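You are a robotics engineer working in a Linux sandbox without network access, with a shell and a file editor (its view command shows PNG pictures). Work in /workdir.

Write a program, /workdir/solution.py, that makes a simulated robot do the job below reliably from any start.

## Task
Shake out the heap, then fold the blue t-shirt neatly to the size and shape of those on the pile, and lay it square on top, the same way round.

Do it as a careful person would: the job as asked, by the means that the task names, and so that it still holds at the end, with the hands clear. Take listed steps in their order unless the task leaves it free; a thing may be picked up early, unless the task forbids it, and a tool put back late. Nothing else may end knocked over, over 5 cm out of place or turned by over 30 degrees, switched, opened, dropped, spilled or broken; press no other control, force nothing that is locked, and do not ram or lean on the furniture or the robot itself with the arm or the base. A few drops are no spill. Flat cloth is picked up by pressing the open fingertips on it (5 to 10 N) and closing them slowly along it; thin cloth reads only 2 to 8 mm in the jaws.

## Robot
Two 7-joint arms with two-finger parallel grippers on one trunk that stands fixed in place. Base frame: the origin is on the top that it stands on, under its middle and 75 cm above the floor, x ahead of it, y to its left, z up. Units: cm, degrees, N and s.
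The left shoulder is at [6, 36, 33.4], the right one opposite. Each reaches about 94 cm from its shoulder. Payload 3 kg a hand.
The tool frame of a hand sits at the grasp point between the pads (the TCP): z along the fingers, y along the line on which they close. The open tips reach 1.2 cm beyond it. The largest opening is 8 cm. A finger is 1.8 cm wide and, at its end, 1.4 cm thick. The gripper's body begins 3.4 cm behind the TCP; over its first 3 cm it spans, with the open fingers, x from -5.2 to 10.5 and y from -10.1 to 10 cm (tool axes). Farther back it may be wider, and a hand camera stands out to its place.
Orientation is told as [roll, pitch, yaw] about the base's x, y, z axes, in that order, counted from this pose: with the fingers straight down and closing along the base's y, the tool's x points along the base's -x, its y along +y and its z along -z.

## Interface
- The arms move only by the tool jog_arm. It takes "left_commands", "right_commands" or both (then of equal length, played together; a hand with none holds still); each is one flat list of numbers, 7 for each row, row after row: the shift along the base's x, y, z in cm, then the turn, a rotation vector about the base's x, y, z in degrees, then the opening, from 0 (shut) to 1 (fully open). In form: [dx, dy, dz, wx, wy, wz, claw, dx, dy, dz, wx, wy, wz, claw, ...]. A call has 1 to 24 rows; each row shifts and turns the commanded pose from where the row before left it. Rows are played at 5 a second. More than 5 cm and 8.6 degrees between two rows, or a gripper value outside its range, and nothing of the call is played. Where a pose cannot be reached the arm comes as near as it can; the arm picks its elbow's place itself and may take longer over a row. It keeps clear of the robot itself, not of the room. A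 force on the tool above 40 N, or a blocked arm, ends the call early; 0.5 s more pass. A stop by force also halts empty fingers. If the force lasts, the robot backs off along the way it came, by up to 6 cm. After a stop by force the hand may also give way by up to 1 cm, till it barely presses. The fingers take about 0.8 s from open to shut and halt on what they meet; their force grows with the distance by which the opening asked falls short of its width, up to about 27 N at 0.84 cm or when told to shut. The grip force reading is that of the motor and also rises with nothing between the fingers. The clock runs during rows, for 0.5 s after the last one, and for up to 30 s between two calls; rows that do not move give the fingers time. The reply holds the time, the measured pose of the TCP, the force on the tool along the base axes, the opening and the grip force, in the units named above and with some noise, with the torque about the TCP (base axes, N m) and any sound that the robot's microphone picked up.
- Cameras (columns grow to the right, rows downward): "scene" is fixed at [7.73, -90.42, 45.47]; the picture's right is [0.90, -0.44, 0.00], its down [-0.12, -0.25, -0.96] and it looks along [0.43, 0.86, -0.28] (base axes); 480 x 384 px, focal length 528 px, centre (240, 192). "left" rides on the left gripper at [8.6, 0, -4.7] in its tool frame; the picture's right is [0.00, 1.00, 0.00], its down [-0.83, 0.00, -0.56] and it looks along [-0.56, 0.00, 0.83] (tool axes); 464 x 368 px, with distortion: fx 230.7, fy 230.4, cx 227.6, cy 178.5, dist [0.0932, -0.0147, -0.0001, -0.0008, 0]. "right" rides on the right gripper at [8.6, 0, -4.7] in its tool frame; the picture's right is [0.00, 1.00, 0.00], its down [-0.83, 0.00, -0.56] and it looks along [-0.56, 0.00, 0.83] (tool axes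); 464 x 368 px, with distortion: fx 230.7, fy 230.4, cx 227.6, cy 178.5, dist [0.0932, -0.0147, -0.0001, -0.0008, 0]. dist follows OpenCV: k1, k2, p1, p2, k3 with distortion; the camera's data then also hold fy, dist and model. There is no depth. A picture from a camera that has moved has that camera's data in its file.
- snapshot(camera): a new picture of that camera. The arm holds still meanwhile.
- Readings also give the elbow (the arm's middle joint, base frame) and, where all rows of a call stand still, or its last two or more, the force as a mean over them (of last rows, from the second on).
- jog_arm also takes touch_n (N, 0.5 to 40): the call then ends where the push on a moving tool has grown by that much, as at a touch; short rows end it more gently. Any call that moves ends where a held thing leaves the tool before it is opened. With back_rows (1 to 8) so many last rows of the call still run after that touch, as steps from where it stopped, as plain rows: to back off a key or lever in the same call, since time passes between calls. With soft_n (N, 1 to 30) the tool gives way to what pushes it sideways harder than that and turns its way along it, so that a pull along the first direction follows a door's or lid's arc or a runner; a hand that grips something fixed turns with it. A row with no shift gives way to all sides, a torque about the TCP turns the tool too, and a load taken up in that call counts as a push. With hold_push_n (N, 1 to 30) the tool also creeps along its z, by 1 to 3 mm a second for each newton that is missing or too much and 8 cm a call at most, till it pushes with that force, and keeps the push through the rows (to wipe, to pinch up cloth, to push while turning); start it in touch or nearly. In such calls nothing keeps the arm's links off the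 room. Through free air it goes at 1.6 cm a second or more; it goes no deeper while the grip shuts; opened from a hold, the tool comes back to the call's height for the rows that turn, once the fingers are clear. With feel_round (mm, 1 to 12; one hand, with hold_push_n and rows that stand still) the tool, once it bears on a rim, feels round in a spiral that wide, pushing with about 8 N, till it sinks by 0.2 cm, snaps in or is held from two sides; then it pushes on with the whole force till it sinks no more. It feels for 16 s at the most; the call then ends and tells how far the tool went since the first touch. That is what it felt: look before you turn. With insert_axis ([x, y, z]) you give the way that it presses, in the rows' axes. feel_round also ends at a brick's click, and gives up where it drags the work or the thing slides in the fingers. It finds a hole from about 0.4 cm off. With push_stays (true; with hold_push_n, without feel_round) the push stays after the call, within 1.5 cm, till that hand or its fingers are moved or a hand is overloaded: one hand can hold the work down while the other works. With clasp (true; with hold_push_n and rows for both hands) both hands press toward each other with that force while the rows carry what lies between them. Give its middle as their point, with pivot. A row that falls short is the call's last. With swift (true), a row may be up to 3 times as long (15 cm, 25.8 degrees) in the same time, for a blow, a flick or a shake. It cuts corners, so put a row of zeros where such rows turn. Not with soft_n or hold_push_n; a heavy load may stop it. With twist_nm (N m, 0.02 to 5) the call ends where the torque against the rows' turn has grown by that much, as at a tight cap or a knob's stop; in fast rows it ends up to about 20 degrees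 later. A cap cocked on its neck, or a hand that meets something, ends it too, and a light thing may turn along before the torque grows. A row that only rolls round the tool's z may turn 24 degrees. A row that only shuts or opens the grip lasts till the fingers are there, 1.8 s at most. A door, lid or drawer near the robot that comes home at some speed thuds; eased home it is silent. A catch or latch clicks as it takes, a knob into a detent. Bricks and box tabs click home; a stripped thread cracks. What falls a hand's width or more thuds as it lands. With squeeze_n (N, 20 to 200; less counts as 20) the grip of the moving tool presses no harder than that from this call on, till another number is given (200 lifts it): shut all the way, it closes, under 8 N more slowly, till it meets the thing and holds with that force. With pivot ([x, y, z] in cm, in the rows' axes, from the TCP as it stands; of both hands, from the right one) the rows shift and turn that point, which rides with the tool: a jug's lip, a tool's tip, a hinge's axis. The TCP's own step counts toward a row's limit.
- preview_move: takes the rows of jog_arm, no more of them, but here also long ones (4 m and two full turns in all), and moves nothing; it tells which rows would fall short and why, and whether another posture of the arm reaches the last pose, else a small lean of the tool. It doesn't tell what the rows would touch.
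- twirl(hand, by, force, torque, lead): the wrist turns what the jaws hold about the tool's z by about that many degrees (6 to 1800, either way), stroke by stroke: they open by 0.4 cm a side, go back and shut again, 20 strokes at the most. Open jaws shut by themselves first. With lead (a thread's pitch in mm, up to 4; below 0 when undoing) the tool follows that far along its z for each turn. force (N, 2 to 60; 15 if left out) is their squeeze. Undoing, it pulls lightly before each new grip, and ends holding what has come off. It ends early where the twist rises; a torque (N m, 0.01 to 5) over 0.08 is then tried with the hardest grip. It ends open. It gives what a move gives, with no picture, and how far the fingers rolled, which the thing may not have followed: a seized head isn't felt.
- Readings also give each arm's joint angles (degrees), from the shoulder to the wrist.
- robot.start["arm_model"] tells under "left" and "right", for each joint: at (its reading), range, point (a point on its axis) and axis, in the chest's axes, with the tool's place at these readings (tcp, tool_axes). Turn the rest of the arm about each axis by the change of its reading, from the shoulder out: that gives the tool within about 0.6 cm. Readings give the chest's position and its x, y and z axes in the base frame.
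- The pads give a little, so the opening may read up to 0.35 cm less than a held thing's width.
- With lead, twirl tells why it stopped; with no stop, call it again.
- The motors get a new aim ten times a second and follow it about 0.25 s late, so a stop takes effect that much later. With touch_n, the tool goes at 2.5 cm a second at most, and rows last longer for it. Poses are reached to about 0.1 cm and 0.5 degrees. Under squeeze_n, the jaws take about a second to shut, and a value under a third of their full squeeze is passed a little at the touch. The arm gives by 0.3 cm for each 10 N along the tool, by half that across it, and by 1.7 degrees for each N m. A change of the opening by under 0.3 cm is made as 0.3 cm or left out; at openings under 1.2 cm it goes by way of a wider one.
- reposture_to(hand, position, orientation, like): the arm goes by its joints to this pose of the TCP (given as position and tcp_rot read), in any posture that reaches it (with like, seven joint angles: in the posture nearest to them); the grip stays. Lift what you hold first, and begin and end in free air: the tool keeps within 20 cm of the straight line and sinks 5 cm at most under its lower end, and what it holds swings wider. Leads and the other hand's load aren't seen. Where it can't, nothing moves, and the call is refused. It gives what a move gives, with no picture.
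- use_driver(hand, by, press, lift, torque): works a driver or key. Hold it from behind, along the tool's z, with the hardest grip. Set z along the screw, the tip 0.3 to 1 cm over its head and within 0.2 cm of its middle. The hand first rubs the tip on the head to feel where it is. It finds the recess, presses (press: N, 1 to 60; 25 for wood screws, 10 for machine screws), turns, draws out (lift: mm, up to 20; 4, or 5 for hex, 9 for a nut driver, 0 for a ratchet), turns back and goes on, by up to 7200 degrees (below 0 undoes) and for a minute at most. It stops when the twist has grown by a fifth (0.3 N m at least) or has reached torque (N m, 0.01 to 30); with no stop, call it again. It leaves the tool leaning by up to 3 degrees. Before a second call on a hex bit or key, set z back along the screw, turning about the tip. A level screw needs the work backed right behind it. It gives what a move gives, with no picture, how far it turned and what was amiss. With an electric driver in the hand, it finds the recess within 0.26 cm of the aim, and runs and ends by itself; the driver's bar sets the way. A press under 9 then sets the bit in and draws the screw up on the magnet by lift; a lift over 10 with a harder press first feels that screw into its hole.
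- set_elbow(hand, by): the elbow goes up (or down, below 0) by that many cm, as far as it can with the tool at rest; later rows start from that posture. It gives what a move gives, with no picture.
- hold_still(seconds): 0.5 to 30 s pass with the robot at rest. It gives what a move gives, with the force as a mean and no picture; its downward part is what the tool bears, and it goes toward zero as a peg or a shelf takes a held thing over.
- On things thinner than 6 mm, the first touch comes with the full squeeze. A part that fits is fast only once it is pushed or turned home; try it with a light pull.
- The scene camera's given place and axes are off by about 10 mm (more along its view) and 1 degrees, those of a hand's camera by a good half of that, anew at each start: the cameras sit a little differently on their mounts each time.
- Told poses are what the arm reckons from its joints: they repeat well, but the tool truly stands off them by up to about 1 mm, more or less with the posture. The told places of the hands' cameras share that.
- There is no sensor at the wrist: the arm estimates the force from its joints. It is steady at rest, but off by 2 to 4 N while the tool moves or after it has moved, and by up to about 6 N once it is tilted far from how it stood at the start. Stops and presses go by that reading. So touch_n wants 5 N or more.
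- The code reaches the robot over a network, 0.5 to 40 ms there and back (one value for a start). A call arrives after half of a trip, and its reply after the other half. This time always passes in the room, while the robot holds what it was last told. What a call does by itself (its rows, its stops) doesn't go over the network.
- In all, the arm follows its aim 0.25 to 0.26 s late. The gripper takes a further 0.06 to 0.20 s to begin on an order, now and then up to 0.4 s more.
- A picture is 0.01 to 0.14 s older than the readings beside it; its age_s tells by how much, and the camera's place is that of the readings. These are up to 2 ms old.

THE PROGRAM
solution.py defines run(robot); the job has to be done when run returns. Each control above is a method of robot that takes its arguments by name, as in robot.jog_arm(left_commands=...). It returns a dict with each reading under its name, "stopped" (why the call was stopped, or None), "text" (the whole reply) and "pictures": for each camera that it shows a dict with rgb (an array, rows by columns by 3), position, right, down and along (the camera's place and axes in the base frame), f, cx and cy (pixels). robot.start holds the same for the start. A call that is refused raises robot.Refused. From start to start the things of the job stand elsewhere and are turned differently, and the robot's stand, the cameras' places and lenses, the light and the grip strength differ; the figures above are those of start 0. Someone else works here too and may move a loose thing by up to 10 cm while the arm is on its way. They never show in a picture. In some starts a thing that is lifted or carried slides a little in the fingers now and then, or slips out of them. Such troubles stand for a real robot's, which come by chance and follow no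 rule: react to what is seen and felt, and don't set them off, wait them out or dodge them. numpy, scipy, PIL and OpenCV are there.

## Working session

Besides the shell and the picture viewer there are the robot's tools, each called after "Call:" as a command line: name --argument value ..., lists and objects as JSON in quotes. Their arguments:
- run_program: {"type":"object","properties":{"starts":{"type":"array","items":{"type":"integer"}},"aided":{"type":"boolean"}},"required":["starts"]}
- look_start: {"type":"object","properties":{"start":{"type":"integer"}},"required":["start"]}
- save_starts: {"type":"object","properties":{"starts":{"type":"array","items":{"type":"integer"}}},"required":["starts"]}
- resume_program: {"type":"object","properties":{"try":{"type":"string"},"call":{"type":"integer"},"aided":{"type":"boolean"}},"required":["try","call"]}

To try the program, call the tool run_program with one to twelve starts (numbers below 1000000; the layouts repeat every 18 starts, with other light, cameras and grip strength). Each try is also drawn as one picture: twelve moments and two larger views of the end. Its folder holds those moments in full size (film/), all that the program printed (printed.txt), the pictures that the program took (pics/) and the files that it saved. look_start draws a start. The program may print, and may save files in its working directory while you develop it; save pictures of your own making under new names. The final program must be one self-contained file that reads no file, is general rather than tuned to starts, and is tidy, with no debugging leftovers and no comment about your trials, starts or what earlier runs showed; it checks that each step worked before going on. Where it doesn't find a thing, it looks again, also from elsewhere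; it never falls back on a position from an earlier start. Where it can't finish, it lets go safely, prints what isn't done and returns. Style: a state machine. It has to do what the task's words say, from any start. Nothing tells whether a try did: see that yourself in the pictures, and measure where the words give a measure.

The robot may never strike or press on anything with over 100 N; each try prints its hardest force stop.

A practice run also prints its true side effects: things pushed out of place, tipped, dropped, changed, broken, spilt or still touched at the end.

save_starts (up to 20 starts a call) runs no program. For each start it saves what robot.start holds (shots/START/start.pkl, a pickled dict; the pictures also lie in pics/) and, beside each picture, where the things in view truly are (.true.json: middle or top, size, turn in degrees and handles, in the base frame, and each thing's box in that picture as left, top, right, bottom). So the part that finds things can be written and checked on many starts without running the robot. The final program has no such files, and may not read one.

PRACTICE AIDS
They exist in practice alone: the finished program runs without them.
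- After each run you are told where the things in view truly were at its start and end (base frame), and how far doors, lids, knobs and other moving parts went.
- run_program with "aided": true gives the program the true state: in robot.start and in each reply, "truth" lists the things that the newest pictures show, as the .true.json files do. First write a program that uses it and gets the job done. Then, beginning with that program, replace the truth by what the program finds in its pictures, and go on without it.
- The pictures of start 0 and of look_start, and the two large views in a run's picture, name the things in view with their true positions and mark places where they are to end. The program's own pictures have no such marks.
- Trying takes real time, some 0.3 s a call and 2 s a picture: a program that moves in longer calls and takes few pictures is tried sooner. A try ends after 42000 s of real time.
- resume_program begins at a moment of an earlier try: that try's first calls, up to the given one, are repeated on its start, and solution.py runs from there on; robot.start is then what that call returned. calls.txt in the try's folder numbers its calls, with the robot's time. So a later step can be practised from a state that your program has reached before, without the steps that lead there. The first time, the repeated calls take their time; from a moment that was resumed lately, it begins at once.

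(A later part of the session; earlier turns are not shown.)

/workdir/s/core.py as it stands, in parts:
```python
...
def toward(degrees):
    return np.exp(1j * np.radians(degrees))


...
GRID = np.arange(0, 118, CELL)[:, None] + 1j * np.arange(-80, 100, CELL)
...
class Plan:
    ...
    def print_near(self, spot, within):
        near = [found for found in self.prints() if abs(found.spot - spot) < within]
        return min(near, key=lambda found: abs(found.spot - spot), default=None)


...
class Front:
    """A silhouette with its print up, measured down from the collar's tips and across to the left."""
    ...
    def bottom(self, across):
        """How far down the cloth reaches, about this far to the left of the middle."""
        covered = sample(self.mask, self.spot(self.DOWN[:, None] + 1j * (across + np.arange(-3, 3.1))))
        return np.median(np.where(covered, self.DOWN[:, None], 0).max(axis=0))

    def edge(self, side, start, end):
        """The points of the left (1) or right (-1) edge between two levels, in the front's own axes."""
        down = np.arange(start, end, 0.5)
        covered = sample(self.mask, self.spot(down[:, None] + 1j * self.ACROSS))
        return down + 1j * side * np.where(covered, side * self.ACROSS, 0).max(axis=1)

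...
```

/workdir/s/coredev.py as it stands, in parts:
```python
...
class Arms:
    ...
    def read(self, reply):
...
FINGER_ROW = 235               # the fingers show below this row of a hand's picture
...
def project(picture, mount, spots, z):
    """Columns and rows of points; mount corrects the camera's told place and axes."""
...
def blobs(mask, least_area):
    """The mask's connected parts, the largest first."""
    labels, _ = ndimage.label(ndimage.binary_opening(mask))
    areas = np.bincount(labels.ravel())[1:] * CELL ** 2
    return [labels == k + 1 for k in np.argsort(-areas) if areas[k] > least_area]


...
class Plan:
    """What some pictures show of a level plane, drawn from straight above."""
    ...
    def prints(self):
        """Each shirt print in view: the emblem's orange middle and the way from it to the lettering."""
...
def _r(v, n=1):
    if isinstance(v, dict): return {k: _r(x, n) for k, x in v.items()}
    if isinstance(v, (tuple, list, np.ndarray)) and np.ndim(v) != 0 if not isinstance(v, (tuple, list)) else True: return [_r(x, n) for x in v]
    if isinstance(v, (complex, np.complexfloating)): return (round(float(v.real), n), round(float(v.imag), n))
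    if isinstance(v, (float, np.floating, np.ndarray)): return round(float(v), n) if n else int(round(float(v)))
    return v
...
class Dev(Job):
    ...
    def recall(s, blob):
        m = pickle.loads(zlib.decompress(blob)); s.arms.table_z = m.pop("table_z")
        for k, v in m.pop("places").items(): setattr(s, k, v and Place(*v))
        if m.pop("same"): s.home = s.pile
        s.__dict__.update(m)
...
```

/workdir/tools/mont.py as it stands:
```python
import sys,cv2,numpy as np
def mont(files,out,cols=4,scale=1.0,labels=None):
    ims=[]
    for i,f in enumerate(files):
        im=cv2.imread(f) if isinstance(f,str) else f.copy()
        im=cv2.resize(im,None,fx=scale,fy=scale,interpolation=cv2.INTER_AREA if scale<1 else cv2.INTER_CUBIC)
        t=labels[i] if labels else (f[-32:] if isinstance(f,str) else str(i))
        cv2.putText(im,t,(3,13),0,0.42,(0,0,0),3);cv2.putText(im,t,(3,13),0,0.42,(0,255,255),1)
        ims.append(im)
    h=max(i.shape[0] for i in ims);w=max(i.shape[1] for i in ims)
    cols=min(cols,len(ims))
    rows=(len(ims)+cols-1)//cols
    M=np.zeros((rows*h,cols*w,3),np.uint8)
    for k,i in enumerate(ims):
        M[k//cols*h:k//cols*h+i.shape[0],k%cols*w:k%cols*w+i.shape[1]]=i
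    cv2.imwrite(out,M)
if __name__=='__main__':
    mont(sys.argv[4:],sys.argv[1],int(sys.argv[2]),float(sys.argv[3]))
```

```bash
cd /workdir && for s in 37 38 39 42 44 45 47 51; do echo "== $s"; grep -E "^(PUSH|DRAG|DOCK|HOME|END|TROUBLE)|slab|STOP|SHORT|REFUSED|rep n" runs/026_start$s/notes.txt | sed -E 's/ shirt \[.*\],0\.[0-9]+\]//; s/ q=\[[^]]*\]//g; s/, /,/g; s/the force on the tool//' | cut -c1-190; done
```

```text
== 37
  #11 jog n=15T dt=2.4 t=11 re=2 l[65.4,25.0,1.0][0,0,0] F=[0,0,-2] o=8.00 STOP stopped in row 10 (left hand):  changed by as much as was asked; the commanded pose now l
  #13 snap slab [53.8,66.2,2.6] 95.0 slab [53.3,67.2,0.6] 93.0
  #15 snap slab [53.8,66.2,2.6] 95.0 slab [53.3,67.2,0.6] 93.0
  #17 snap slab [53.8,66.2,2.6] 95.0 slab [53.3,67.2,0.6] 93.0
  #19 snap slab [53.8,66.2,2.6] 95.0 slab [53.3,67.2,0.6] 93.0
PUSH [(53.7,66.1),6.1] -> [(63.7,66.1),6.1] slant -0.11 off 1.9
  #21 rep n=0 dt=2.1 t=23 re=2 l[31.0,65.7,14.5][0,-22,6] F=[2,2,-1] o=8.00
PUSH [(63.3,66.7),7.6] -> [(66.7,49.6),10.5] slant 0.04 off -1.2
PUSH [(67.3,48.8),13.9] -> [(70.5,26.9),0.0] slant 0.02 off 2.3
DOCK 26.899999999999253 True [(71.1,26.2),3.3]
  #46 snap slab [71.2,26.2,2.6] 92.0 slab [70.6,26.6,0.6] 91.0
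PUSH [(71.1,26.2),3.3] -> [(67.2,47.2),4.6] slant 0.11 off -1.8
PUSH [(69.0,47.1),6.5] -> [(69.0,32.1),6.5] slant -0.11 off 1.6
PUSH [(70.9,31.4),9.8] -> [(69.0,35.2),6.3] slant 0.32 off -0.8
PUSH [(69.7,35.1),8.4] -> [(60.7,54.5),22.7] slant 0.16 off -5.1
PUSH [(62.6,54.9),24.4] -> [(53.9,69.3),6.7] slant 0.27 off 0.8
PUSH [(56.7,69.3),7.2] -> [(56.7,54.3),7.2] slant -0.13 off 1.7
PUSH [(58.3,53.5),9.0] -> [(53.7,66.1),6.1] slant 0.22 off -2.2
HOME True [(55.3,65.9),6.6]
  #104 snap slab [55.3,66.1,2.6] 96.0 slab [54.5,67.2,0.6] 95.0
END t=133 home=[(53.7,66.1),6.1] pile=[(55.3,65.9),6.6] size=(35.7,27.0) zt=-0.18 mount=[0.04,0.02,-0.12,0.23,0.33,-0.16]
== 38
  #11 jog n=15T dt=2.6 t=11 re=2 l[57.9,-2.9,0.5][0,0,0] F=[2,0,-1] o=8.01 STOP stopped in row 10 (left hand):  changed by as much as was asked; the commanded pose now l
  #13 snap slab [59.7,33.6,2.2] 141.0 slab [58.8,34.3,0.2] 139.0
  #15 snap slab [59.7,33.6,2.2] 141.0 slab [58.8,34.3,0.2] 139.0
  #17 snap slab [59.7,33.6,2.2] 141.0 slab [58.8,34.3,0.2] 139.0
PUSH [(59.6,33.4),51.8] -> [(63.1,29.6),41.8] slant -0.07 off 9.0
PUSH [(63.8,29.0),42.9] -> [(57.6,51.4),0.0] slant -0.10 off 9.0
  #35 snap slab [57.5,51.4,2.2] 89.0 slab [57.8,51.4,0.2] 87.0
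PUSH [(57.4,51.4),-0.6] -> [(63.7,29.7),17.0] slant 0.14 off -5.2
PUSH [(62.1,28.5),19.1] -> [(70.5,8.9),0.0] slant 0.24 off 0.5
PUSH [(67.1,8.3),1.5] -> [(68.7,17.7),2.1] slant -0.20 off 2.4
PUSH [(68.0,18.0),3.0] -> [(70.5,8.9),0.0] slant 0.25 off -2.0
DOCK 8.899999999999423 True [(69.0,8.4),2.0]
  #69 snap slab [69.3,8.4,2.2] 92.0 slab [69.6,8.0,0.2] 90.0
PUSH [(69.0,8.4),2.0] -> [(69.0,-1.6),2.0] slant -0.04 off 0.5
  #75 rep n=0 dt=1.1 t=96 re=1 l[39.0,-1.6,58.0][0,24,0] F=[0,0,-2] o=8.01
PUSH [(69.5,-2.1),4.5] -> [(69.5,-17.1),4.5] slant -0.08 off 1.1
PUSH [(70.7,-17.3),6.3] -> [(49.0,23.0),42.4] slant 0.07 off -4.2
  #89 jog n=16 dt=0.9 t=113 re=23 r[76.9,-29.5,2.2][2,-22,98] F=[-1,1,4] o=8.01 STOP stopped in row 2 (right hand):  passed its limit at 47 N (the readings are from after the
END t=113 home=[(59.6,33.4),51.8] pile=[(63.1,4.6),24.4] size=(35.8,26.8) zt=-0.66 mount=[-0.05,0.45,-0.12,-0.32,0.09,0.05]
== 39
  #11 jog n=15T dt=2.6 t=10 re=2 l[70.7,18.5,0.6][0,-1,0] F=[0,-1,2] o=8.00 STOP stopped in row 10 (left hand):  changed by as much as was asked; the commanded pose now l
  #13 snap slab [52.5,53.3,2.3] 102.0 slab [51.7,54.3,0.2] 100.0
  #15 snap slab [52.5,53.3,2.3] 102.0 slab [51.7,54.3,0.2] 100.0
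  #17 snap slab [52.5,53.3,2.3] 102.0 slab [51.7,54.3,0.2] 100.0
  #19 snap slab [52.5,53.3,2.3] 102.0 slab [51.7,54.3,0.2] 100.0
PUSH [(52.2,53.4),12.7] -> [(54.2,29.3),-2.7] slant -0.00 off 2.7
PUSH [(54.2,27.9),1.0] -> [(65.9,29.0),-2.7] slant 0.11 off -0.6
  #29 rep n=0 dt=2.3 t=36 re=2 r[32.0,26.9,14.1][0,-22,1] F=[-1,0,2] o=8.00
PUSH [(65.3,28.6),-1.2] -> [(70.5,28.7),0.0] slant 0.03 off -1.6
  #38 rep n=0 dt=2.0 t=50 re=2 l[43.1,27.4,14.1][0,-22,-1] F=[0,-1,-1] o=8.00
  #43 rep n=0 dt=3.0 t=60 re=2 l[39.1,28.7,58.9][0,24,0] F=[0,0,0] o=8.00
DOCK 28.699999999999235 True [(69.9,28.7),1.1]
  #48 snap slab [70.6,28.1,2.3] 91.0 slab [70.2,28.4,0.2] 89.0
PUSH [(69.9,28.7),1.1] -> [(68.0,37.3),-5.4] slant 0.27 off -0.4
PUSH [(68.9,38.0),-4.3] -> [(68.4,46.6),-10.7] slant 0.19 off 0.6
PUSH [(70.3,47.2),-10.2] -> [(65.2,31.9),10.7] slant -0.34 off -1.2
PUSH [(69.6,31.8),13.0] -> [(64.0,46.6),19.1] slant 0.08 off -2.7
PUSH [(64.5,47.7),19.6] -> [(53.2,70.6),7.2] slant 0.23 off -1.0
PUSH [(56.4,71.4),7.8] -> [(59.8,33.4),16.1] slant -0.12 off 0.7
PUSH [(64.0,33.8),17.3] -> [(52.2,53.4),12.7] slant 0.29 off -3.0
PUSH [(55.2,55.3),12.3] -> [(51.5,65.9),7.2] slant 0.17 off -0.3
PUSH [(52.8,66.9),7.3] -> [(52.2,53.4),12.7] slant -0.22 off 1.3
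HOME False [(55.6,53.1),13.8]
  #122 snap slab [56.5,52.9,2.3] 103.0 slab [55.7,53.3,0.2] 103.0
END t=161 home=[(52.2,53.4),12.7] pile=[(55.6,53.1),13.8] size=(35.0,25.8) zt=-0.64 mount=[-0.21,0.47,-1.14,0.88,0.92,-0.14]
== 42
  #11 jog n=15T dt=2.5 t=12 re=2 l[55.5,-0.5,0.8][0,0,0] F=[-1,0,0] o=8.00 STOP stopped in row 10 (left hand):  changed by as much as was asked; the commanded pose now l
  #13 snap slab [72.4,30.6,2.5] 63.0 slab [72.4,30.9,0.4] 60.0
  #15 snap slab [72.4,30.6,2.5] 63.0 slab [72.4,30.9,0.4] 60.0
  #17 snap slab [72.4,30.6,2.5] 63.0 slab [72.4,30.9,0.4] 60.0
PUSH [(72.3,30.8),-26.3] -> [(74.5,38.6),-19.3] slant 0.13 off -5.4
PUSH [(75.2,38.2),-16.3] -> [(72.9,30.8),-4.7] slant -0.11 off -4.7
PUSH [(74.5,29.8),-0.3] -> [(70.3,50.8),-10.5] slant 0.30 off -2.1
  #43 snap slab [73.6,50.2,2.5] 80.0 slab [73.3,50.5,0.4] 79.0
PUSH [(73.6,50.2),-9.3] -> [(73.2,45.8),-0.4] slant -0.01 off -8.2
PUSH [(73.1,45.0),3.3] -> [(70.5,0.0),0.0] slant -0.09 off 1.5
PUSH [(73.9,-0.7),2.7] -> [(72.6,8.5),-4.1] slant 0.16 off 0.9
PUSH [(73.7,8.5),-2.4] -> [(73.7,14.5),-2.4] slant 0.04 off -0.6
PUSH [(73.8,14.5),-0.8] -> [(70.5,0.0),0.0] slant -0.22 off 2.8
PUSH [(73.0,-0.9),2.4] -> [(71.4,6.2),0.1] slant 0.21 off -1.5
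PUSH [(72.3,6.3),1.5] -> [(70.5,0.0),0.0] slant -0.30 off 5.2
DOCK 0 True [(71.9,-0.5),2.6]
  #101 snap slab [72.1,-0.6,2.5] 92.0 slab [71.8,-0.4,0.4] 91.0
PUSH [(71.9,-0.5),2.6] -> [(72.3,30.8),-26.3] slant 0.20 off 1.2
HOME False [(77.0,28.8),-30.3]
  #119 snap slab [76.9,28.5,2.5] 63.0 slab [76.8,28.6,0.4] 61.0
END t=159 home=[(72.3,30.8),-26.3] pile=[(77.0,28.8),-30.3] size=(35.9,26.8) zt=-0.41 mount=[0.02,0.03,-0.29,0.21,-0.16,-0.5]
== 44
  #11 jog n=15T dt=2.5 t=11 re=2 l[67.8,5.2,1.1][0,-1,0] F=[2,-2,-1] o=8.00 STOP stopped in row 10 (left hand):  changed by as much as was asked; the commanded pose now l
  #13 snap slab [68.2,44.7,2.8] 88.0 slab [67.7,45.8,0.7] 86.0
  #15 snap slab [68.2,44.7,2.8] 88.0 slab [67.7,45.8,0.7] 86.0
  #17 snap slab [68.2,44.7,2.8] 88.0 slab [67.7,45.8,0.7] 86.0
PUSH [(68.1,44.8),-1.8] -> [(68.1,50.8),-1.8] slant 0.03 off -0.4
  #27 snap slab [68.1,50.6,2.8] 89.0 slab [67.6,51.2,0.7] 87.0
PUSH [(67.6,50.7),-0.6] -> [(70.5,14.3),0.0] slant 0.08 off -1.2
DOCK 14.299999999999372 True [(69.3,13.8),1.9]
  #37 snap slab [69.7,13.7,2.8] 92.0 slab [69.3,13.9,0.7] 90.0
PUSH [(69.3,13.8),1.9] -> [(68.3,28.5),0.4] slant 0.04 off -0.2
PUSH [(68.6,28.5),1.6] -> [(68.1,44.8),-1.8] slant 0.04 off 0.4
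HOME True [(68.7,44.7),-0.8]
  #55 snap slab [69.3,44.7,2.8] 89.0 slab [68.7,45.2,0.7] 87.0
END t=66 home=[(68.1,44.8),-1.8] pile=[(68.7,44.7),-0.8] size=(35.5,27.0) zt=-0.11 mount=[0.26,0.66,0.59,0.27,0.15,0.23]
== 45
  #11 jog n=15T dt=2.3 t=11 re=2 l[54.3,-2.9,1.2][-1,0,0] F=[-3,0,2] o=8.00 STOP stopped in row 9 (left hand):  changed by as much as was asked; the commanded pose now li
  #13 snap slab [80.0,25.9,2.8] 60.0 slab [80.0,26.2,0.8] 57.0
  #15 snap slab [80.0,25.9,2.8] 60.0 slab [80.0,26.2,0.8] 57.0
  #17 snap slab [80.0,25.9,2.8] 60.0 slab [80.0,26.2,0.8] 57.0
DRAG [(80.1,26.4),-33.9] -> [(67.1,33.9),-33.9]
PUSH [(68.7,33.1),-29.6] -> [(58.5,10.7),-16.6] slant -0.02 off -1.9
PUSH [(58.6,9.6),-13.4] -> [(64.1,50.4),-13.6] slant 0.10 off -1.4
  #42 snap slab [66.7,49.8,2.8] 77.0 slab [66.5,50.2,0.8] 76.0
  #46 jog n=24S dt=3.8 t=63 re=4 l[25.5,-10.2,55.8][0,0,-4] F=[-1,-1,0] o=0.00 r[70.3,-13.6,50.0][-1,3,176] F=[0,-1,-3] o=0.00 SHORT oached as far as the arm can: row 14 (row 14: the arm wou
  #47 jog n=3 dt=3.0 t=66 re=2 l[25.6,-10.3,61.8][0,0,-4] F=[-2,0,2] o=3.50 r[70.2,-13.6,55.3][-1,2,176] F=[1,-2,-2] o=3.50 SHORT of reach,approached as far as the arm can: row 3 (row 3: the
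  #54 rep n=0 dt=1.3 t=77 re=1 r[25.6,-10.2,11.7][-1,1,-4] F=[2,-1,-1] o=4.02
  #61 rep n=0 dt=3.7 t=98 re=3 l[39.0,3.0,59.0][0,24,0] F=[-2,0,1] o=7.98
  #66 rep n=0 dt=2.9 t=105 re=2 r[18.0,14.0,11.7][0,0,0] F=[0,-1,-4] o=4.00
  #72 rep n=0 dt=2.7 t=120 re=2 r[39.1,-45.0,40.0][0,0,20] F=[2,-1,-1] o=8.00
  #78 jog n=5H dt=1.6 t=127 re=2 l[18.0,-14.0,1.1][0,0,0] F=[0,1,1] o=0.00 r[77.0,-14.0,1.1][0,0,180] F=[2,0,-1] o=2.90 STOP stopped in row 5 (right hand):  passed its limit at 40 N (the rea
TROUBLE fold_side stopped in row 5 (right hand):  passed its limit at 40 N (the readings are from after the stop); the commanded pose is now the me
  #85 rep n=0 dt=6.7 t=143 re=6 r[16.0,17.0,11.7][0,0,0] F=[0,-2,-2] o=3.95
  #91 rep n=0 dt=2.8 t=158 re=3 r[39.0,-45.0,40.0][0,0,20] F=[0,0,1] o=8.00
  #106 jog n=5H dt=1.7 t=178 re=2 l[50.0,11.2,1.1][0,0,-90] F=[-2,0,2] o=0.80 r[50.0,-11.2,1.1][0,0,90] F=[1,0,-1] o=0.00 STOP stopped in row 5 (left hand):  passed its limit at 40 N (the re
TROUBLE fold_bottom stopped in row 5 (left hand):  passed its limit at 40 N (the readings are from after the stop); the commanded pose is now the mea
  #114 jog n=5H dt=1.8 t=187 re=2 l[47.0,13.0,1.2][0,0,-90] F=[-1,-2,1] o=2.59 r[47.1,-8.9,1.1][0,0,90] F=[2,-1,1] o=0.00 STOP stopped in row 5 (left hand):  passed its limit at 40 N (the re
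TROUBLE fold_bottom stopped in row 5 (left hand):  passed its limit at 40 N (the readings are from after the stop); the commanded pose is now the mea
PUSH [(66.8,50.0),-12.9] -> [(66.8,22.7),10.0] slant 0.02 off -3.8
PUSH [(67.7,21.9),12.3] -> [(70.5,0.0),0.0] slant 0.02 off 2.1
DOCK 0 True [(70.0,-0.7),1.3]
  #137 snap slab [69.5,-0.8,2.8] 91.0 slab [69.5,-0.5,0.8] 90.0
PUSH [(70.0,-0.7),1.3] -> [(80.1,26.4),-33.9] slant -0.07 off 6.0
HOME True [(78.8,27.9),-36.4]
  #147 snap slab [78.6,27.7,2.8] 56.0 slab [78.6,27.3,0.8] 55.0
END t=229 home=[(80.1,26.4),-33.9] pile=[(78.8,27.9),-36.4] size=(35.7,26.5) zt=-0.01 mount=[0.13,0.37,0.17,-0.02,0.26,0.09]
== 47
  #11 jog n=15T dt=2.2 t=10 re=2 l[48.3,-5.6,1.0][0,0,0] F=[-1,-1,0] o=8.01 STOP stopped in row 9 (left hand):  passed its limit at 40 N (the readings are from after the 
  #13 snap slab [77.2,23.0,2.7] 94.0 slab [77.0,23.9,0.7] 91.0
  #15 snap slab [77.2,23.0,2.7] 94.0 slab [77.0,23.9,0.7] 91.0
  #17 snap slab [77.2,23.0,2.7] 94.0
DRAG [(76.9,23.0),4.7] -> [(71.7,26.0),4.7]
PUSH [(72.5,25.6),5.3] -> [(72.5,28.6),5.3] slant -0.09 off 1.3
PUSH [(72.1,28.4),6.6] -> [(68.9,51.0),0.0] slant 0.08 off 0.1
  #42 snap slab [69.7,51.1,2.7] 91.0 slab [69.5,51.5,0.7] 89.0
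PUSH [(69.4,51.0),1.6] -> [(70.5,-0.0),0.0] slant 0.01 off 0.0
DOCK 0 True [(71.5,-0.6),2.9]
  #52 snap slab [71.5,-0.6,2.7] 92.0 slab [71.5,-0.3,0.7] 90.0
PUSH [(71.5,-0.6),2.9] -> [(72.8,22.6),5.6] slant -0.13 off 1.3
PUSH [(70.9,22.6),7.6] -> [(76.9,23.0),4.7] slant -0.04 off 2.8
  #66 rep n=0 dt=5.8 t=91 re=5 l[39.0,23.0,59.0][0,24,0] F=[-2,-2,-1] o=8.01
HOME True [(76.8,23.0),5.1]
  #71 snap slab [76.7,23.1,2.7] 95.0 slab [76.6,23.8,0.7] 94.0
END t=93 home=[(76.9,23.0),4.7] pile=[(76.8,23.0),5.1] size=(35.7,26.7) zt=-0.20 mount=[0.18,0.9,-0.05,-0.33,-0.12,0.14]
== 51
  #11 jog n=15T dt=2.5 t=11 re=2 l[67.2,2.7,0.8][0,0,0] F=[-1,0,0] o=8.00 STOP stopped in row 10 (left hand):  changed by as much as was asked; the commanded pose now l
  #13 snap slab [73.4,41.1,2.4] 84.0 slab [73.0,42.4,0.4] 81.0
  #15 snap slab [73.4,41.1,2.4] 84.0 slab [73.0,42.4,0.4] 81.0
  #17 snap slab [73.4,41.1,2.4] 84.0 slab [73.0,42.4,0.4] 81.0
PUSH [(73.2,41.3),-5.7] -> [(72.2,31.9),3.4] slant -0.09 off -2.8
PUSH [(73.3,30.9),7.3] -> [(71.2,49.3),-5.7] slant 0.10 off 1.6
  #35 snap slab [72.6,49.3,2.4] 85.0 slab [72.1,50.0,0.4] 83.0
PUSH [(72.3,49.5),-5.2] -> [(72.9,42.5),-3.4] slant 0.16 off -3.2
PUSH [(72.1,42.0),-1.9] -> [(70.5,13.4),0.0] slant -0.04 off 0.3
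DOCK 13.39999999999938 True [(72.0,12.8),2.1]
  #53 rep n=0 dt=2.3 t=70 re=2 l[54.0,0.8,22.0][0,0,35] F=[0,0,-1] o=8.00
  #54 snap slab [72.3,12.7,2.4] 92.0 slab [71.9,12.5,0.4] 91.0
PUSH [(72.0,12.8),2.1] -> [(72.2,29.3),-4.8] slant 0.01 off 1.6
PUSH [(72.5,29.7),-3.1] -> [(73.2,41.3),-5.7] slant 0.02 off 0.7
HOME True [(73.5,41.5),-4.6]
  #72 snap slab [73.9,41.4,2.4] 85.0 slab [73.4,42.1,0.4] 84.0
END t=94 home=[(73.2,41.3),-5.7] pile=[(73.5,41.5),-4.6] size=(35.4,26.7) zt=-0.40 mount=[-0.15,0.54,-0.24,0.03,-0.12,0.11]
```

```bash
cd /workdir && sed -n '/STATE turn_over/,/^PUSH/p' runs/026_start45/notes.txt | grep -v "snap\|l\[44.0,3.0,58\|H dt" | sed -E 's/ F=\[[^]]*\]//g; s/ o=[0-9.]+//g; s/ re=[0-9]+//; s/\.[0-9]([],])/\1/g' | cut -c1-330 | head -60
cat > tools/lg.py <<'E'
import sys,glob,pickle,zlib; sys.path[:0]=['/workdir/s','/workdir/tools']
import importlib.util,types
src=''.join(open(f).read() for f in sorted(glob.glob('/workdir/s/[1-9]_*.py')))+open('/workdir/s/dev.py').read()
open('/workdir/s/coredev.py','w').write(src)
from coredev import *
from coredev import _r
from mont import mont
def dirs(run,starts='all'):
    ds=sorted([d.split('/')[-1] for d in glob.glob(f'/workdir/runs/{run}_*')],key=lambda d:(len(d),d))
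    return [d for d in ds if starts=='all' or d.split('start')[-1] in str(starts).split(',')]
def load(d):
    L=pickle.load(open(f'/workdir/runs/{d}/log.pkl','rb'))
    for l in L:
        if 'pic' in l: l['pic']['rgb']=cv2.imdecode(l['pic']['rgb'],1)
    return L
def job_at(L,n):
    e=[l for l in L if 'enter' in l and l['n']<=n][-1]
    R=types.SimpleNamespace(start=pickle.load(open('/workdir/shots/0/start.pkl','rb')))
    j=Dev(R); j.recall(e['memory']); return j
def shirt_truth(l): return next((t for t in l['truth'] or [] if t['name']=='blue t-shirt'),None)
def ortho(pics,mount,z,box=(5,100,-55,45),res=0.25,fr=True):
    G=np.arange(box[0],box[1],res)[:,None]+1j*np.arange(box[2],box[3],res)
    im=np.zeros(G.shape+(3,),np.uint8); seen=np.zeros(G.shape,bool)
    for p in pics:
        u,v=(a.astype(np.float32) for a in project(p,mount,G,z)); f=(u>0)&(u<p['rgb'].shape[1]-1)&(v>0)&(v<(FINGER_ROW if fr else 367))&~seen
        im[f]=cv2.remap(p['rgb'],u,v,cv2.INTER_CUBIC)[f][:,::-1]; seen|=f
    px=lambda s:(int(round((s.imag-box[2])/res)),int(round((s.real-box[0])/res)))
    for x in range(0,120,10):
        for y in range(-80,100,10): cv2.drawMarker(im,px(x+1j*y),(0,0,255*(y==0 or x==50)),0,3)
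    return im,px
def pairs(L):
    P=[l for l in L if 'pic' in l and l['cam']=='left']
    return [(a,b) for a,b in zip(P,P[1:]) if a['pic']['along'][0]<0.25 and a['pic']['position'][2]>45 and b['n']-a['n']<=3 and abs(a['pic']['position'][1]-b['pic']['position'][1])<1]
E
python3 - <<'E'
import sys; sys.path[:0]=['/workdir/tools']
from lg import *
ims=[];lab=[]
for s in (48,53,39):
    L=load(f'026_start{s}'); P=[l['pic'] for l in L if 'pic' in l]
    ims+=[p['rgb'][...,::-1].copy() for p in (P[2:4] if s!=39 else P[4:7])]
    pl=Plan(P[:4][::-1],np.zeros(6),3.9); print(s,pl.prints(),[b.sum()*.09 for b in blobs(pl.cloth,100)],[b.sum()*.09 for b in blobs(ndimage.binary_opening(pl.grey,iterations=8),100)],P[0]['f'],P[0]['cy'])
    ims.append(np.dstack([pl.cloth*255,pl.grey*155,np.clip(pl.blueness*250,0,255)]).astype(np.uint8)[20:388,80:544])
mont(ims,'view/a.png',4,1)
E
```

```text
STATE turn_over after #42 t=53 grips={'left': (82, 17.0), 'right': (82, -28.0)} pile=[(66, 50.0), -12]
  #43 jog n=7S dt=2.9 t=56 l[82,17,11][2,-1,-90] q=[3,59,18,61,-17,60,-69] r[82,-28,11][0,0,90] q=[5,54,1,66,-2,60,-83]
  #44 jog n=3 dt=1.3 t=57 l[82,17,1][3,-1,-90] q=[5,69,16,57,-18,52,-69] r[82,-28,1][0,0,90] q=[5,65,2,62,-2,52,-84]
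  #46 jog n=24S dt=3.8 t=63 l[25,-10,55][0,0,-4] q=[-25,-36,63,93,33,103,37] r[70,-13,50][-1,3,176] q=[5,26,22,60,-10,93,-153] SHORT oached as far as the arm can: row 14 (row 14: the arm would meet the other arm; short by 5.5 cm and 1.0 degrees) right_position: [70.33, -13.56, 50.05] right_tcp_rot: [-1, 2, 176] right_force: [0, 
  #47 jog n=3 dt=3.0 t=66 l[25,-10,61][0,0,-4] q=[-31,-30,68,79,30,110,41] r[70,-13,55][-1,2,176] q=[14,42,19,23,-14,113,-154] SHORT of reach, approached as far as the arm can: row 3 (row 3: the arm is stretched; short by 0.7 cm and 0.0 degrees) left joints allow a turn about the tool's z of: [260, -90] right joints allow a turn
  #48 jog n=8S dt=3.8 t=69 l[34,52,40][0,0,-20] q=[-18,-42,-9,146,-6,76,-43] r[39,-45,40][0,0,20] q=[-23,-40,7,145,4,75,-39]
  #49 jog n=5S dt=2.4 t=72 l[39,3,59][0,24,0] q=[-6,1,44,78,16,120,43] r[38,-45,40][0,0,20] q=[-23,-40,7,145,4,75,-40]
  #51 jog n=1S dt=0.8 t=73 l[44,3,58][0,5,0] q=[-6,-5,43,85,6,102,38] r[39,-45,40][0,0,20] q=[-23,-40,6,145,4,74,-40]
STATE lay_flat after #52 t=73 grips={'left': (70, -13.6), 'right': (25, -10.2)} pile=[(66, 50.0), -12]
  #53 jog n=10S dt=2.7 t=75 l[70,-13,11][7,11,176] q=[13,67,43,62,-48,54,-128] r[25,-10,11][-1,0,-4] q=[-7,-20,72,167,44,28,27]
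  #54 rep n=0 dt=1.3 t=77 r[25,-10,11][-1,1,-4] q=[9,-13,51,168,26,23,39]
  #55 jog n=3 dt=2.0 t=79 l[70,-13,2][7,11,176] q=[16,77,39,56,-49,48,-129] r[25,-10,1][-1,0,-4] q=[22,19,16,159,-63,6,104]
  #57 jog n=12S dt=4.3 t=85 l[34,22,69][0,0,-90] q=[-33,-38,28,91,20,122,-90] r[34,-22,68][0,0,90] q=[18,-30,4,94,2,116,-68]
  #58 jog n=21S dt=4.9 t=90 l[76,22,2][0,0,-89] q=[-138,-67,136,77,51,57,-102] r[77,-22,2][0,0,91] q=[10,55,1,80,-1,45,-80]
  #59 jog n=3 dt=2.2 t=92 l[76,22,8][0,0,-89] q=[-135,-62,132,80,49,60,-102] r[77,-22,8][0,0,91] q=[10,48,1,83,-1,48,-79]
  #60 jog n=7S dt=2.1 t=94 l[39,3,59][0,24,0] q=[-69,-28,78,75,39,131,22] r[38,-45,40][0,0,20] q=[-4,-40,-9,145,-6,75,-30]
  #61 rep n=0 dt=3.7 t=98 l[39,3,59][0,24,0] q=[22,0,15,78,16,120,43]
STATE fold_side after #64 t=98 grips={'left': (77, 14.0), 'right': (18, 14.0)} pile=[(66, 50.0), -12]
  #65 jog n=9S dt=3.4 t=102 l[76,13,11][0,0,-180] q=[5,51,18,75,-16,56,-155] r[18,13,11][0,0,0] q=[25,24,49,133,-34,35,100]
  #66 rep n=0 dt=2.9 t=105 r[18,14,11][0,0,0] q=[101,17,-24,134,14,31,67]
  #67 jog n=3 dt=1.1 t=106 l[77,14,1][0,0,180] q=[6,62,16,72,-18,49,-154] r[18,14,1][0,0,0] q=[94,32,-14,131,23,20,60]
  #69 jog n=21S dt=4.7 t=112 l[77,13,1][0,0,180] q=[6,64,16,67,-19,51,-154] r[17,13,1][0,0,0] q=[98,32,-16,132,27,19,58]
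  #70 jog n=3 dt=2.3 t=115 l[77,13,7][0,0,180] q=[5,57,18,71,-18,55,-154] r[17,13,7][0,0,0] q=[102,23,-23,135,20,25,63]
  #71 jog n=11S dt=2.8 t=118 l[39,3,59][0,24,0] q=[21,0,16,78,16,120,43] r[39,-45,40][0,0,20] q=[58,-71,-47,140,-44,99,10]
  #72 rep n=0 dt=2.7 t=120 r[39,-45,40][0,0,20] q=[-14,-40,0,145,0,74,-35]
  #74 jog n=1S dt=0.9 t=121 l[44,2,58][0,5,0] q=[21,-4,17,85,4,102,39] r[39,-44,40][0,0,20] q=[-14,-40,-1,145,0,75,-35]
STATE fold_side after #75 t=121 grips={'left': (18, -14.0), 'right': (77, -14.0)} pile=[(66, 50.0), -12]
  #76 jog n=9S dt=3.1 t=124 l[18,-13,11][0,0,0] q=[41,19,33,134,-20,31,91] r[77,-14,11][0,0,-180] q=[8,50,12,75,-12,56,-157]
  #77 jog n=3 dt=1.1 t=125 l[18,-14,1][0,0,0] q=[51,33,21,130,-33,22,100] r[77,-14,1][0,0,180] q=[9,61,12,71,-14,49,-156]
TROUBLE fold_side stopped in row 5 (right hand): the force on the tool passed its limit at 40 N (the readings are from after the stop); the commanded pose is now the me
  #79 jog n=3 dt=2.2 t=129 l[18,-14,7][0,0,0] q=[46,25,27,133,-26,27,95] r[77,-13,6][0,0,180] q=[8,55,13,74,-13,52,-156]
  #80 jog n=10S dt=2.6 t=132 l[38,3,59][0,24,0] q=[19,0,19,78,16,120,43] r[39,-45,40][0,0,20] q=[-15,-40,0,145,0,75,-35]
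STATE fold_side after #83 t=133 grips={'left': (75, 17.0), 'right': (16, 17.0)} pile=[(66, 50.0), -12]
  #84 jog n=9S dt=3.4 t=136 l[75,17,11][0,0,-180] q=[0,46,19,85,-17,52,-155] r[16,17,11][0,0,0] q=[-42,-36,122,127,47,43,47]
  #85 rep n=0 dt=6.7 t=143 r[16,17,11][0,0,0] q=[103,20,-23,129,15,33,69]
  #86 jog n=3 dt=1.1 t=144 l[75,16,1][0,0,-180] q=[2,57,17,81,-20,45,-154] r[16,17,1][0,0,0] q=[97,34,-15,126,23,22,64]
  #88 jog n=21S dt=4.7 t=150 l[75,16,1][0,0,180] q=[2,58,18,78,-21,46,-154] r[15,16,1][0,0,0] q=[100,34,-16,127,25,21,62]
  #89 jog n=3 dt=1.6 t=152 l[75,16,7][0,0,180] q=[1,52,19,81,-20,50,-154] r[15,16,7][0,0,0] q=[103,26,-21,130,20,27,66]
  #90 jog n=11S dt=2.7 t=155 l[39,3,59][0,24,0] q=[16,0,21,78,16,120,44] r[38,-45,40][0,0,20] q=[59,-72,-48,140,-45,100,11]
  #91 rep n=0 dt=2.8 t=158 r[39,-45,40][0,0,20] q=[-14,-40,-1,145,0,74,-35]
STATE fold_side after #94 t=158 grips={'left': (16, -17.0), 'right': (75, -17.0)} pile=[(66, 50.0), -12]
  #95 jog n=9S dt=2.5 t=161 l[16,-16,11][0,0,0] q=[42,23,36,129,-24,34,96] r[75,-17,11][0,0,-180] q=[7,45,11,85,-10,51,-159]
  #96 jog n=3 dt=1.1 t=162 l[16,-17,1][0,0,0] q=[51,37,25,125,-35,25,104] r[75,-16,1][0,0,-180] q=[7,55,10,82,-12,44,-158]
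  #98 jog n=21S dt=4.7 t=169 l[15,-16,1][0,0,0] q=[52,36,24,126,-35,25,105] r[75,-16,1][0,0,-180] q=[8,58,10,78,-12,45,-158]
  #99 jog n=3 dt=1.7 t=170 l[15,-16,7][0,0,0] q=[47,28,31,129,-29,30,100] r[75,-16,7][0,0,-180] q=[6,51,12,81,-12,49,-158]
  #100 jog n=10S dt=2.5 t=173 l[39,3,59][0,24,0] q=[15,1,22,78,16,120,43] r[39,-44,39][0,0,20] q=[-15,-40,0,145,0,74,-35]
  #102 jog n=1S dt=0.7 t=174 l[44,2,57][0,6,0] q=[15,-4,23,85,5,103,39] r[39,-45,40][0,0,20] q=[-15,-39,0,145,0,75,-35]
STATE fold_bottom after #103 t=174 grips={'left': (50, 11.2), 'right': (50, -11.2)} pile=[(66, 50.0), -12]
  #104 jog n=5S dt=1.6 t=175 l[49,11,12][0,-1,-90] q=[14,14,15,137,-6,30,-57] r[49,-11,12][0,0,90] q=[12,15,17,136,-8,30,-55]
  #105 jog n=3 dt=1.2 t=176 l[50,11,1][0,0,-90] q=[19,30,8,134,-15,17,-50] r[50,-11,2][0,0,90] q=[16,30,10,134,-17,18,-49]
TROUBLE fold_bottom stopped in row 5 (left hand): the force on the tool passed its limit at 40 N (the readings are from after the stop); the commanded pose is now the mea
  #107 jog n=3 dt=1.5 t=180 l[50,11,7][0,0,-90] q=[16,22,12,136,-12,23,-52] r[50,-11,7][0,0,90] q=[13,22,15,136,-13,23,-51]
  #108 jog n=6S dt=1.7 t=181 l[39,3,58][0,24,0] q=[15,0,22,78,16,119,44] r[39,-45,40][0,0,20] q=[-16,-40,0,145,0,74,-35]
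  #110 jog n=1S dt=0.9 t=182 l[44,3,58][0,6,0] q=[16,-3,23,84,5,103,39] r[39,-45,40][0,0,20] q=[-16,-40,1,145,0,74,-35]
STATE fold_bottom after #111 t=182 grips={'left': (47, 13.0), 'right': (47, -9.0)} pile=[(66, 50.0), -12]
  #112 jog n=5S dt=1.7 t=184 l[47,13,12][0,0,-90] q=[16,10,13,143,-5,27,-57] r[47,-9,12][0,0,90] q=[13,13,19,139,-9,29,-51]
  #113 jog n=3 dt=1.2 t=185 l[46,13,1][0,0,-90] q=[20,26,7,140,-14,14,-50] r[47,-9,2][0,0,90] q=[19,29,12,136,-20,17,-42]
TROUBLE fold_bottom stopped in row 5 (left hand): the force on the tool passed its limit at 40 N (the readings are from after the stop); the commanded pose is now the mea
  #115 jog n=3 dt=1.5 t=188 l[47,13,7][0,0,-90] q=[16,18,12,142,-10,20,-53] r[47,-8,7][0,0,90] q=[15,21,17,138,-15,23,-46]
  #116 jog n=6S dt=1.7 t=190 l[39,3,59][0,24,0] q=[14,0,23,78,16,119,43] r[39,-44,40][0,0,20] q=[-16,-40,0,145,1,75,-36]
48 [] [np.float64(706.9499999999999), np.float64(362.7)] [np.float64(6482.07), np.float64(191.7), np.float64(182.51999999999998)] 230.7 178.5
53 [] [np.float64(770.9399999999999), np.float64(414.0)] [np.float64(4998.69), np.float64(2248.29), np.float64(236.34)] 230.7 178.5
39 [Place(spot=np.complex128(56.880769230769225+53.326923076921815j), angle=np.float64(12.504438484029079))] [np.float64(860.67), np.float64(453.69)] [np.float64(5996.34), np.float64(176.85), np.float64(174.51)] 230.7 178.5
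```

View /workdir/view/a.png

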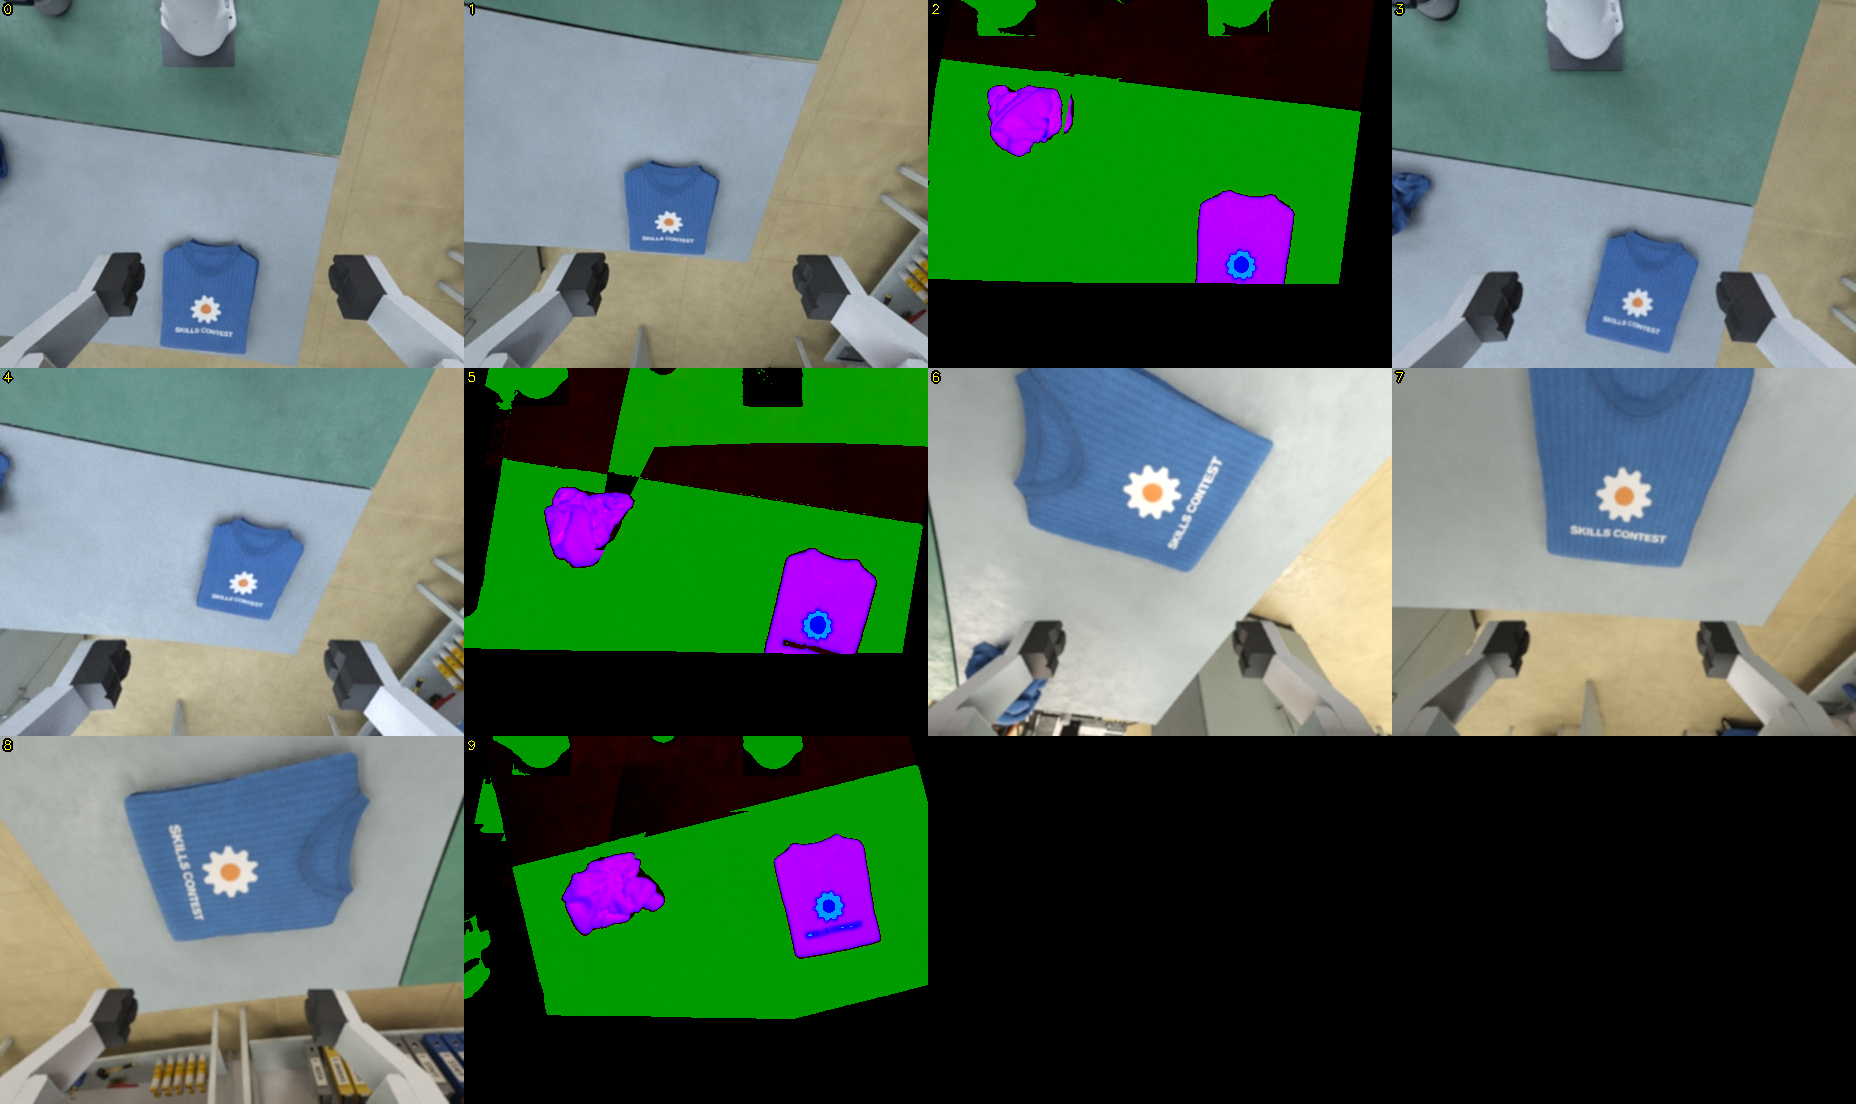

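```bash
cd /workdir && python3 - <<'E'
import sys; sys.path[:0]=['/workdir/tools']
from lg import *
for d in dirs('026'):
    L=load(d); P=[l['pic'] for l in L if 'pic' in l]
    o=[]
    for p in P[:12]:
        G=np.arange(45,85,1.)[:,None]+1j*np.arange(-30,55,1.); u,v=project(p,np.zeros(6),G,0); ok=(u>0)&(u<463)&(v>0)&(v<235)
        c=np.log(p['rgb'][v[ok].astype(int),u[ok].astype(int)]+6.); t=c[:,2]-c[:,0]; g=t<0.45
        o.append('%.2f/%.2f'%(np.median(t[g]),np.median(t[~g])))
    print(d[-2:],P[0]['f'],' '.join(o))
    j=job_at(L,999)
    if not j.home: continue
    z=j.arms.table_z+3.9; o=[]; e=j.home.spot+toward(j.home.angle)*j.pile_print.spot
    for p in P[:7]:
        pl=Plan([p],j.mount,z); f=pl.print_near(e,6)
        if f:
            F=Front(blobs(pl.cloth&(abs(GRID-e)<30),300)[0],f); F.axis=toward(f.angle); F.neck=f.spot-21.7*F.axis
            o.append('%s a%.1f L%.1f %.1f %.1f'%(_r(f.spot-e,2),f.angle,F.bottom(0),np.median(F.edge(1,20,33).imag),np.median(F.edge(-1,20,33).imag)))
    print('    ',' | '.join(o))
E
```

```text
37 230.7 0.04/0.71 0.04/0.71 0.04/0.73 0.04/0.72 0.04/0.73 0.03/0.74 0.05/0.73 0.03/0.68 0.04/0.73 0.04/0.73 0.04/0.73 0.04/0.71Traceback (most recent call last):
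  File "<stdin>", line 18, in <module>
NameError: name '_r' is not defined
```

```bash
cd /workdir && sed -i 's/^from coredev import _r/from coredev import _r as rr/' tools/lg.py && python3 - <<'E'
import sys; sys.path[:0]=['/workdir/tools']
from lg import *
for d in dirs('026'):
    L=load(d); P=[l['pic'] for l in L if 'pic' in l]
    o=[]
    for p in P[:8]:
        G=np.arange(45,85,1.)[:,None]+1j*np.arange(-30,55,1.); u,v=project(p,np.zeros(6),G,0); ok=(u>0)&(u<463)&(v>0)&(v<235)
        c=np.log(p['rgb'][v[ok].astype(int),u[ok].astype(int)]+6.); t=c[:,2]-c[:,0]; g=t<0.45
        o.append('%.2f/%.2f'%(np.median(t[g]),np.median(t[~g])))
    print(d[-2:],P[0]['f'],' '.join(o))
    j=job_at(L,999)
    if not j.home or d[-2:] not in('37','39','44','45'): continue
    z=j.arms.table_z+3.9; o=[]; e=j.home.spot+toward(j.home.angle)*j.pile_print.spot
    for p in P[:7]:
        pl=Plan([p],j.mount,z); f=pl.print_near(e,6)
        if f:
            F=Front(blobs(pl.cloth&(abs(GRID-e)<30),300)[0],f); F.axis=toward(f.angle); F.neck=f.spot-21.7*F.axis
            o.append('%s a%.1f L%.1f %.1f %.1f'%(rr(f.spot-e,2),f.angle,F.bottom(0),np.median(F.edge(1,20,33).imag),np.median(F.edge(-1,20,33).imag)))
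    print('    ',' | '.join(o))
print([t for t in L[1]['truth']], [t for l in load('026_start37') for t in l.get('truth') or [] if 'fold' in t['name']][0])
E
```

```text
37 230.7 0.04/0.71 0.04/0.71 0.04/0.73 0.04/0.72 0.04/0.73 0.03/0.74 0.05/0.73 0.03/0.68
     (0.0, 0.0) a6.1 L35.7 13.5 -13.5 | (0.09, -0.05) a6.1 L35.7 13.5 -13.5 | (-0.06, -0.0) a6.0 L35.7 13.5 -13.2 | (0.03, 0.02) a5.8 L36.0 13.5 -13.5
38 230.7 0.08/0.77 0.08/0.77 0.08/0.78 0.08/0.77 0.08/0.77 0.08/0.77 0.09/0.78 0.08/0.78
39 230.7 0.01/0.68 0.00/0.67 0.01/0.72 0.00/0.72 0.00/0.71 0.00/0.72 0.00/0.72 0.00/0.70
     (-0.21, -0.6) a12.7 L35.4 11.7 -14.4 | (-0.0, 0.0) a12.7 L35.7 13.2 -12.9 | (-0.22, -0.25) a12.7 L35.4 13.2 -12.9 | (-0.17, -0.28) a12.5 L35.1 13.2 -12.9 | (-0.12, -0.45) a13.0 L35.4 13.2 -12.9
40 230.7 0.15/0.86 0.14/0.85 0.15/0.88 0.15/0.87 0.14/0.88 0.14/0.89 0.15/0.90 0.15/0.89
41 230.7 0.12/0.80 0.12/0.78 0.12/0.85 0.12/0.82 0.12/0.83 0.12/0.84 0.13/0.84 0.11/0.79
42 230.7 0.08/0.76 0.08/0.75 0.08/0.77 0.08/0.76 0.08/0.79 0.08/0.80 0.09/0.78 0.08/0.79
44 230.7 0.09/0.79 0.09/0.77 0.09/0.81 0.09/0.80 0.09/0.81 0.09/0.82 0.09/0.82 0.09/0.81
     (-0.21, 0.02) a-1.6 L35.7 13.8 -14.7 | (0.0, 0.0) a-1.8 L35.7 13.5 -13.2 | (-0.17, 0.04) a-1.5 L36.0 13.5 -13.5 | (-0.13, -0.06) a-1.7 L35.7 13.8 -13.2 | (-0.17, -0.01) a-1.4 L36.0 13.5 -13.5
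45 230.7 0.04/0.70 0.04/0.74 0.04/0.60 0.04/0.75 0.05/0.78 0.04/0.78 0.05/0.76 0.04/0.78
     (0.0, 0.0) a-33.9 L30.9 7.5 -12.9 | (0.08, -0.07) a-29.6 L35.4 13.2 -13.4 | (-0.03, -0.01) a-29.8 L35.7 13.3 -12.9 | (0.1, -0.08) a-29.9 L35.7 13.5 -13.2
47 230.7 0.11/0.80 0.11/0.80 0.11/0.79 0.11/0.80 0.10/0.82 0.11/0.83 0.12/0.83 0.11/0.82
48 230.7 0.17/0.90 0.17/0.88 0.17/0.83 0.17/0.90 0.17/0.89 0.17/0.87 0.17/nan 0.17/0.90
51 230.7 0.07/0.78 0.07/0.76 0.06/0.80 0.07/0.79 0.06/0.81 0.07/0.82 0.07/0.81 0.07/0.79
53 230.7 0.19/0.91 0.19/0.87 0.19/0.94 0.19/0.91 0.19/0.91 0.19/0.84 0.19/0.91 0.19/0.91
[{'name': 'blue t-shirt', 'centre': [51.0, -20.7, 4.6], 'corners': [[41.4, -28.2, 2.2], [50.4, -31.7, 0.7], [60.6, -14.5, 10.6], [45.3, -8.2, 1.5]], 'top_z': 15.9, 'own_corners': [[43.5, -15.4, -0.6], [45.7, -17.6, -0.6], [41.5, -24.1, 1.8], [42.7, -23.5, -0.6]], 'lies_open': 0.1, 'neck': [53.8, -22.1, 8.0]}] {'name': 'folded blue t-shirt', 'centre': [53.8, 66.2, 2.6], 'size': [28.6, 37.2, 2.0], 'yaw': 95.0, 'tilt': 0, 'foot_top_z': [1.7, 3.6]}
numpy/_core/fromnumeric.py:3860: RuntimeWarning: Mean of empty slice.
  return _methods._mean(a, axis=axis, dtype=dtype,
numpy/_core/_methods.py:144: RuntimeWarning: invalid value encountered in scalar divide
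  ret = ret.dtype.type(ret / rcount)
```

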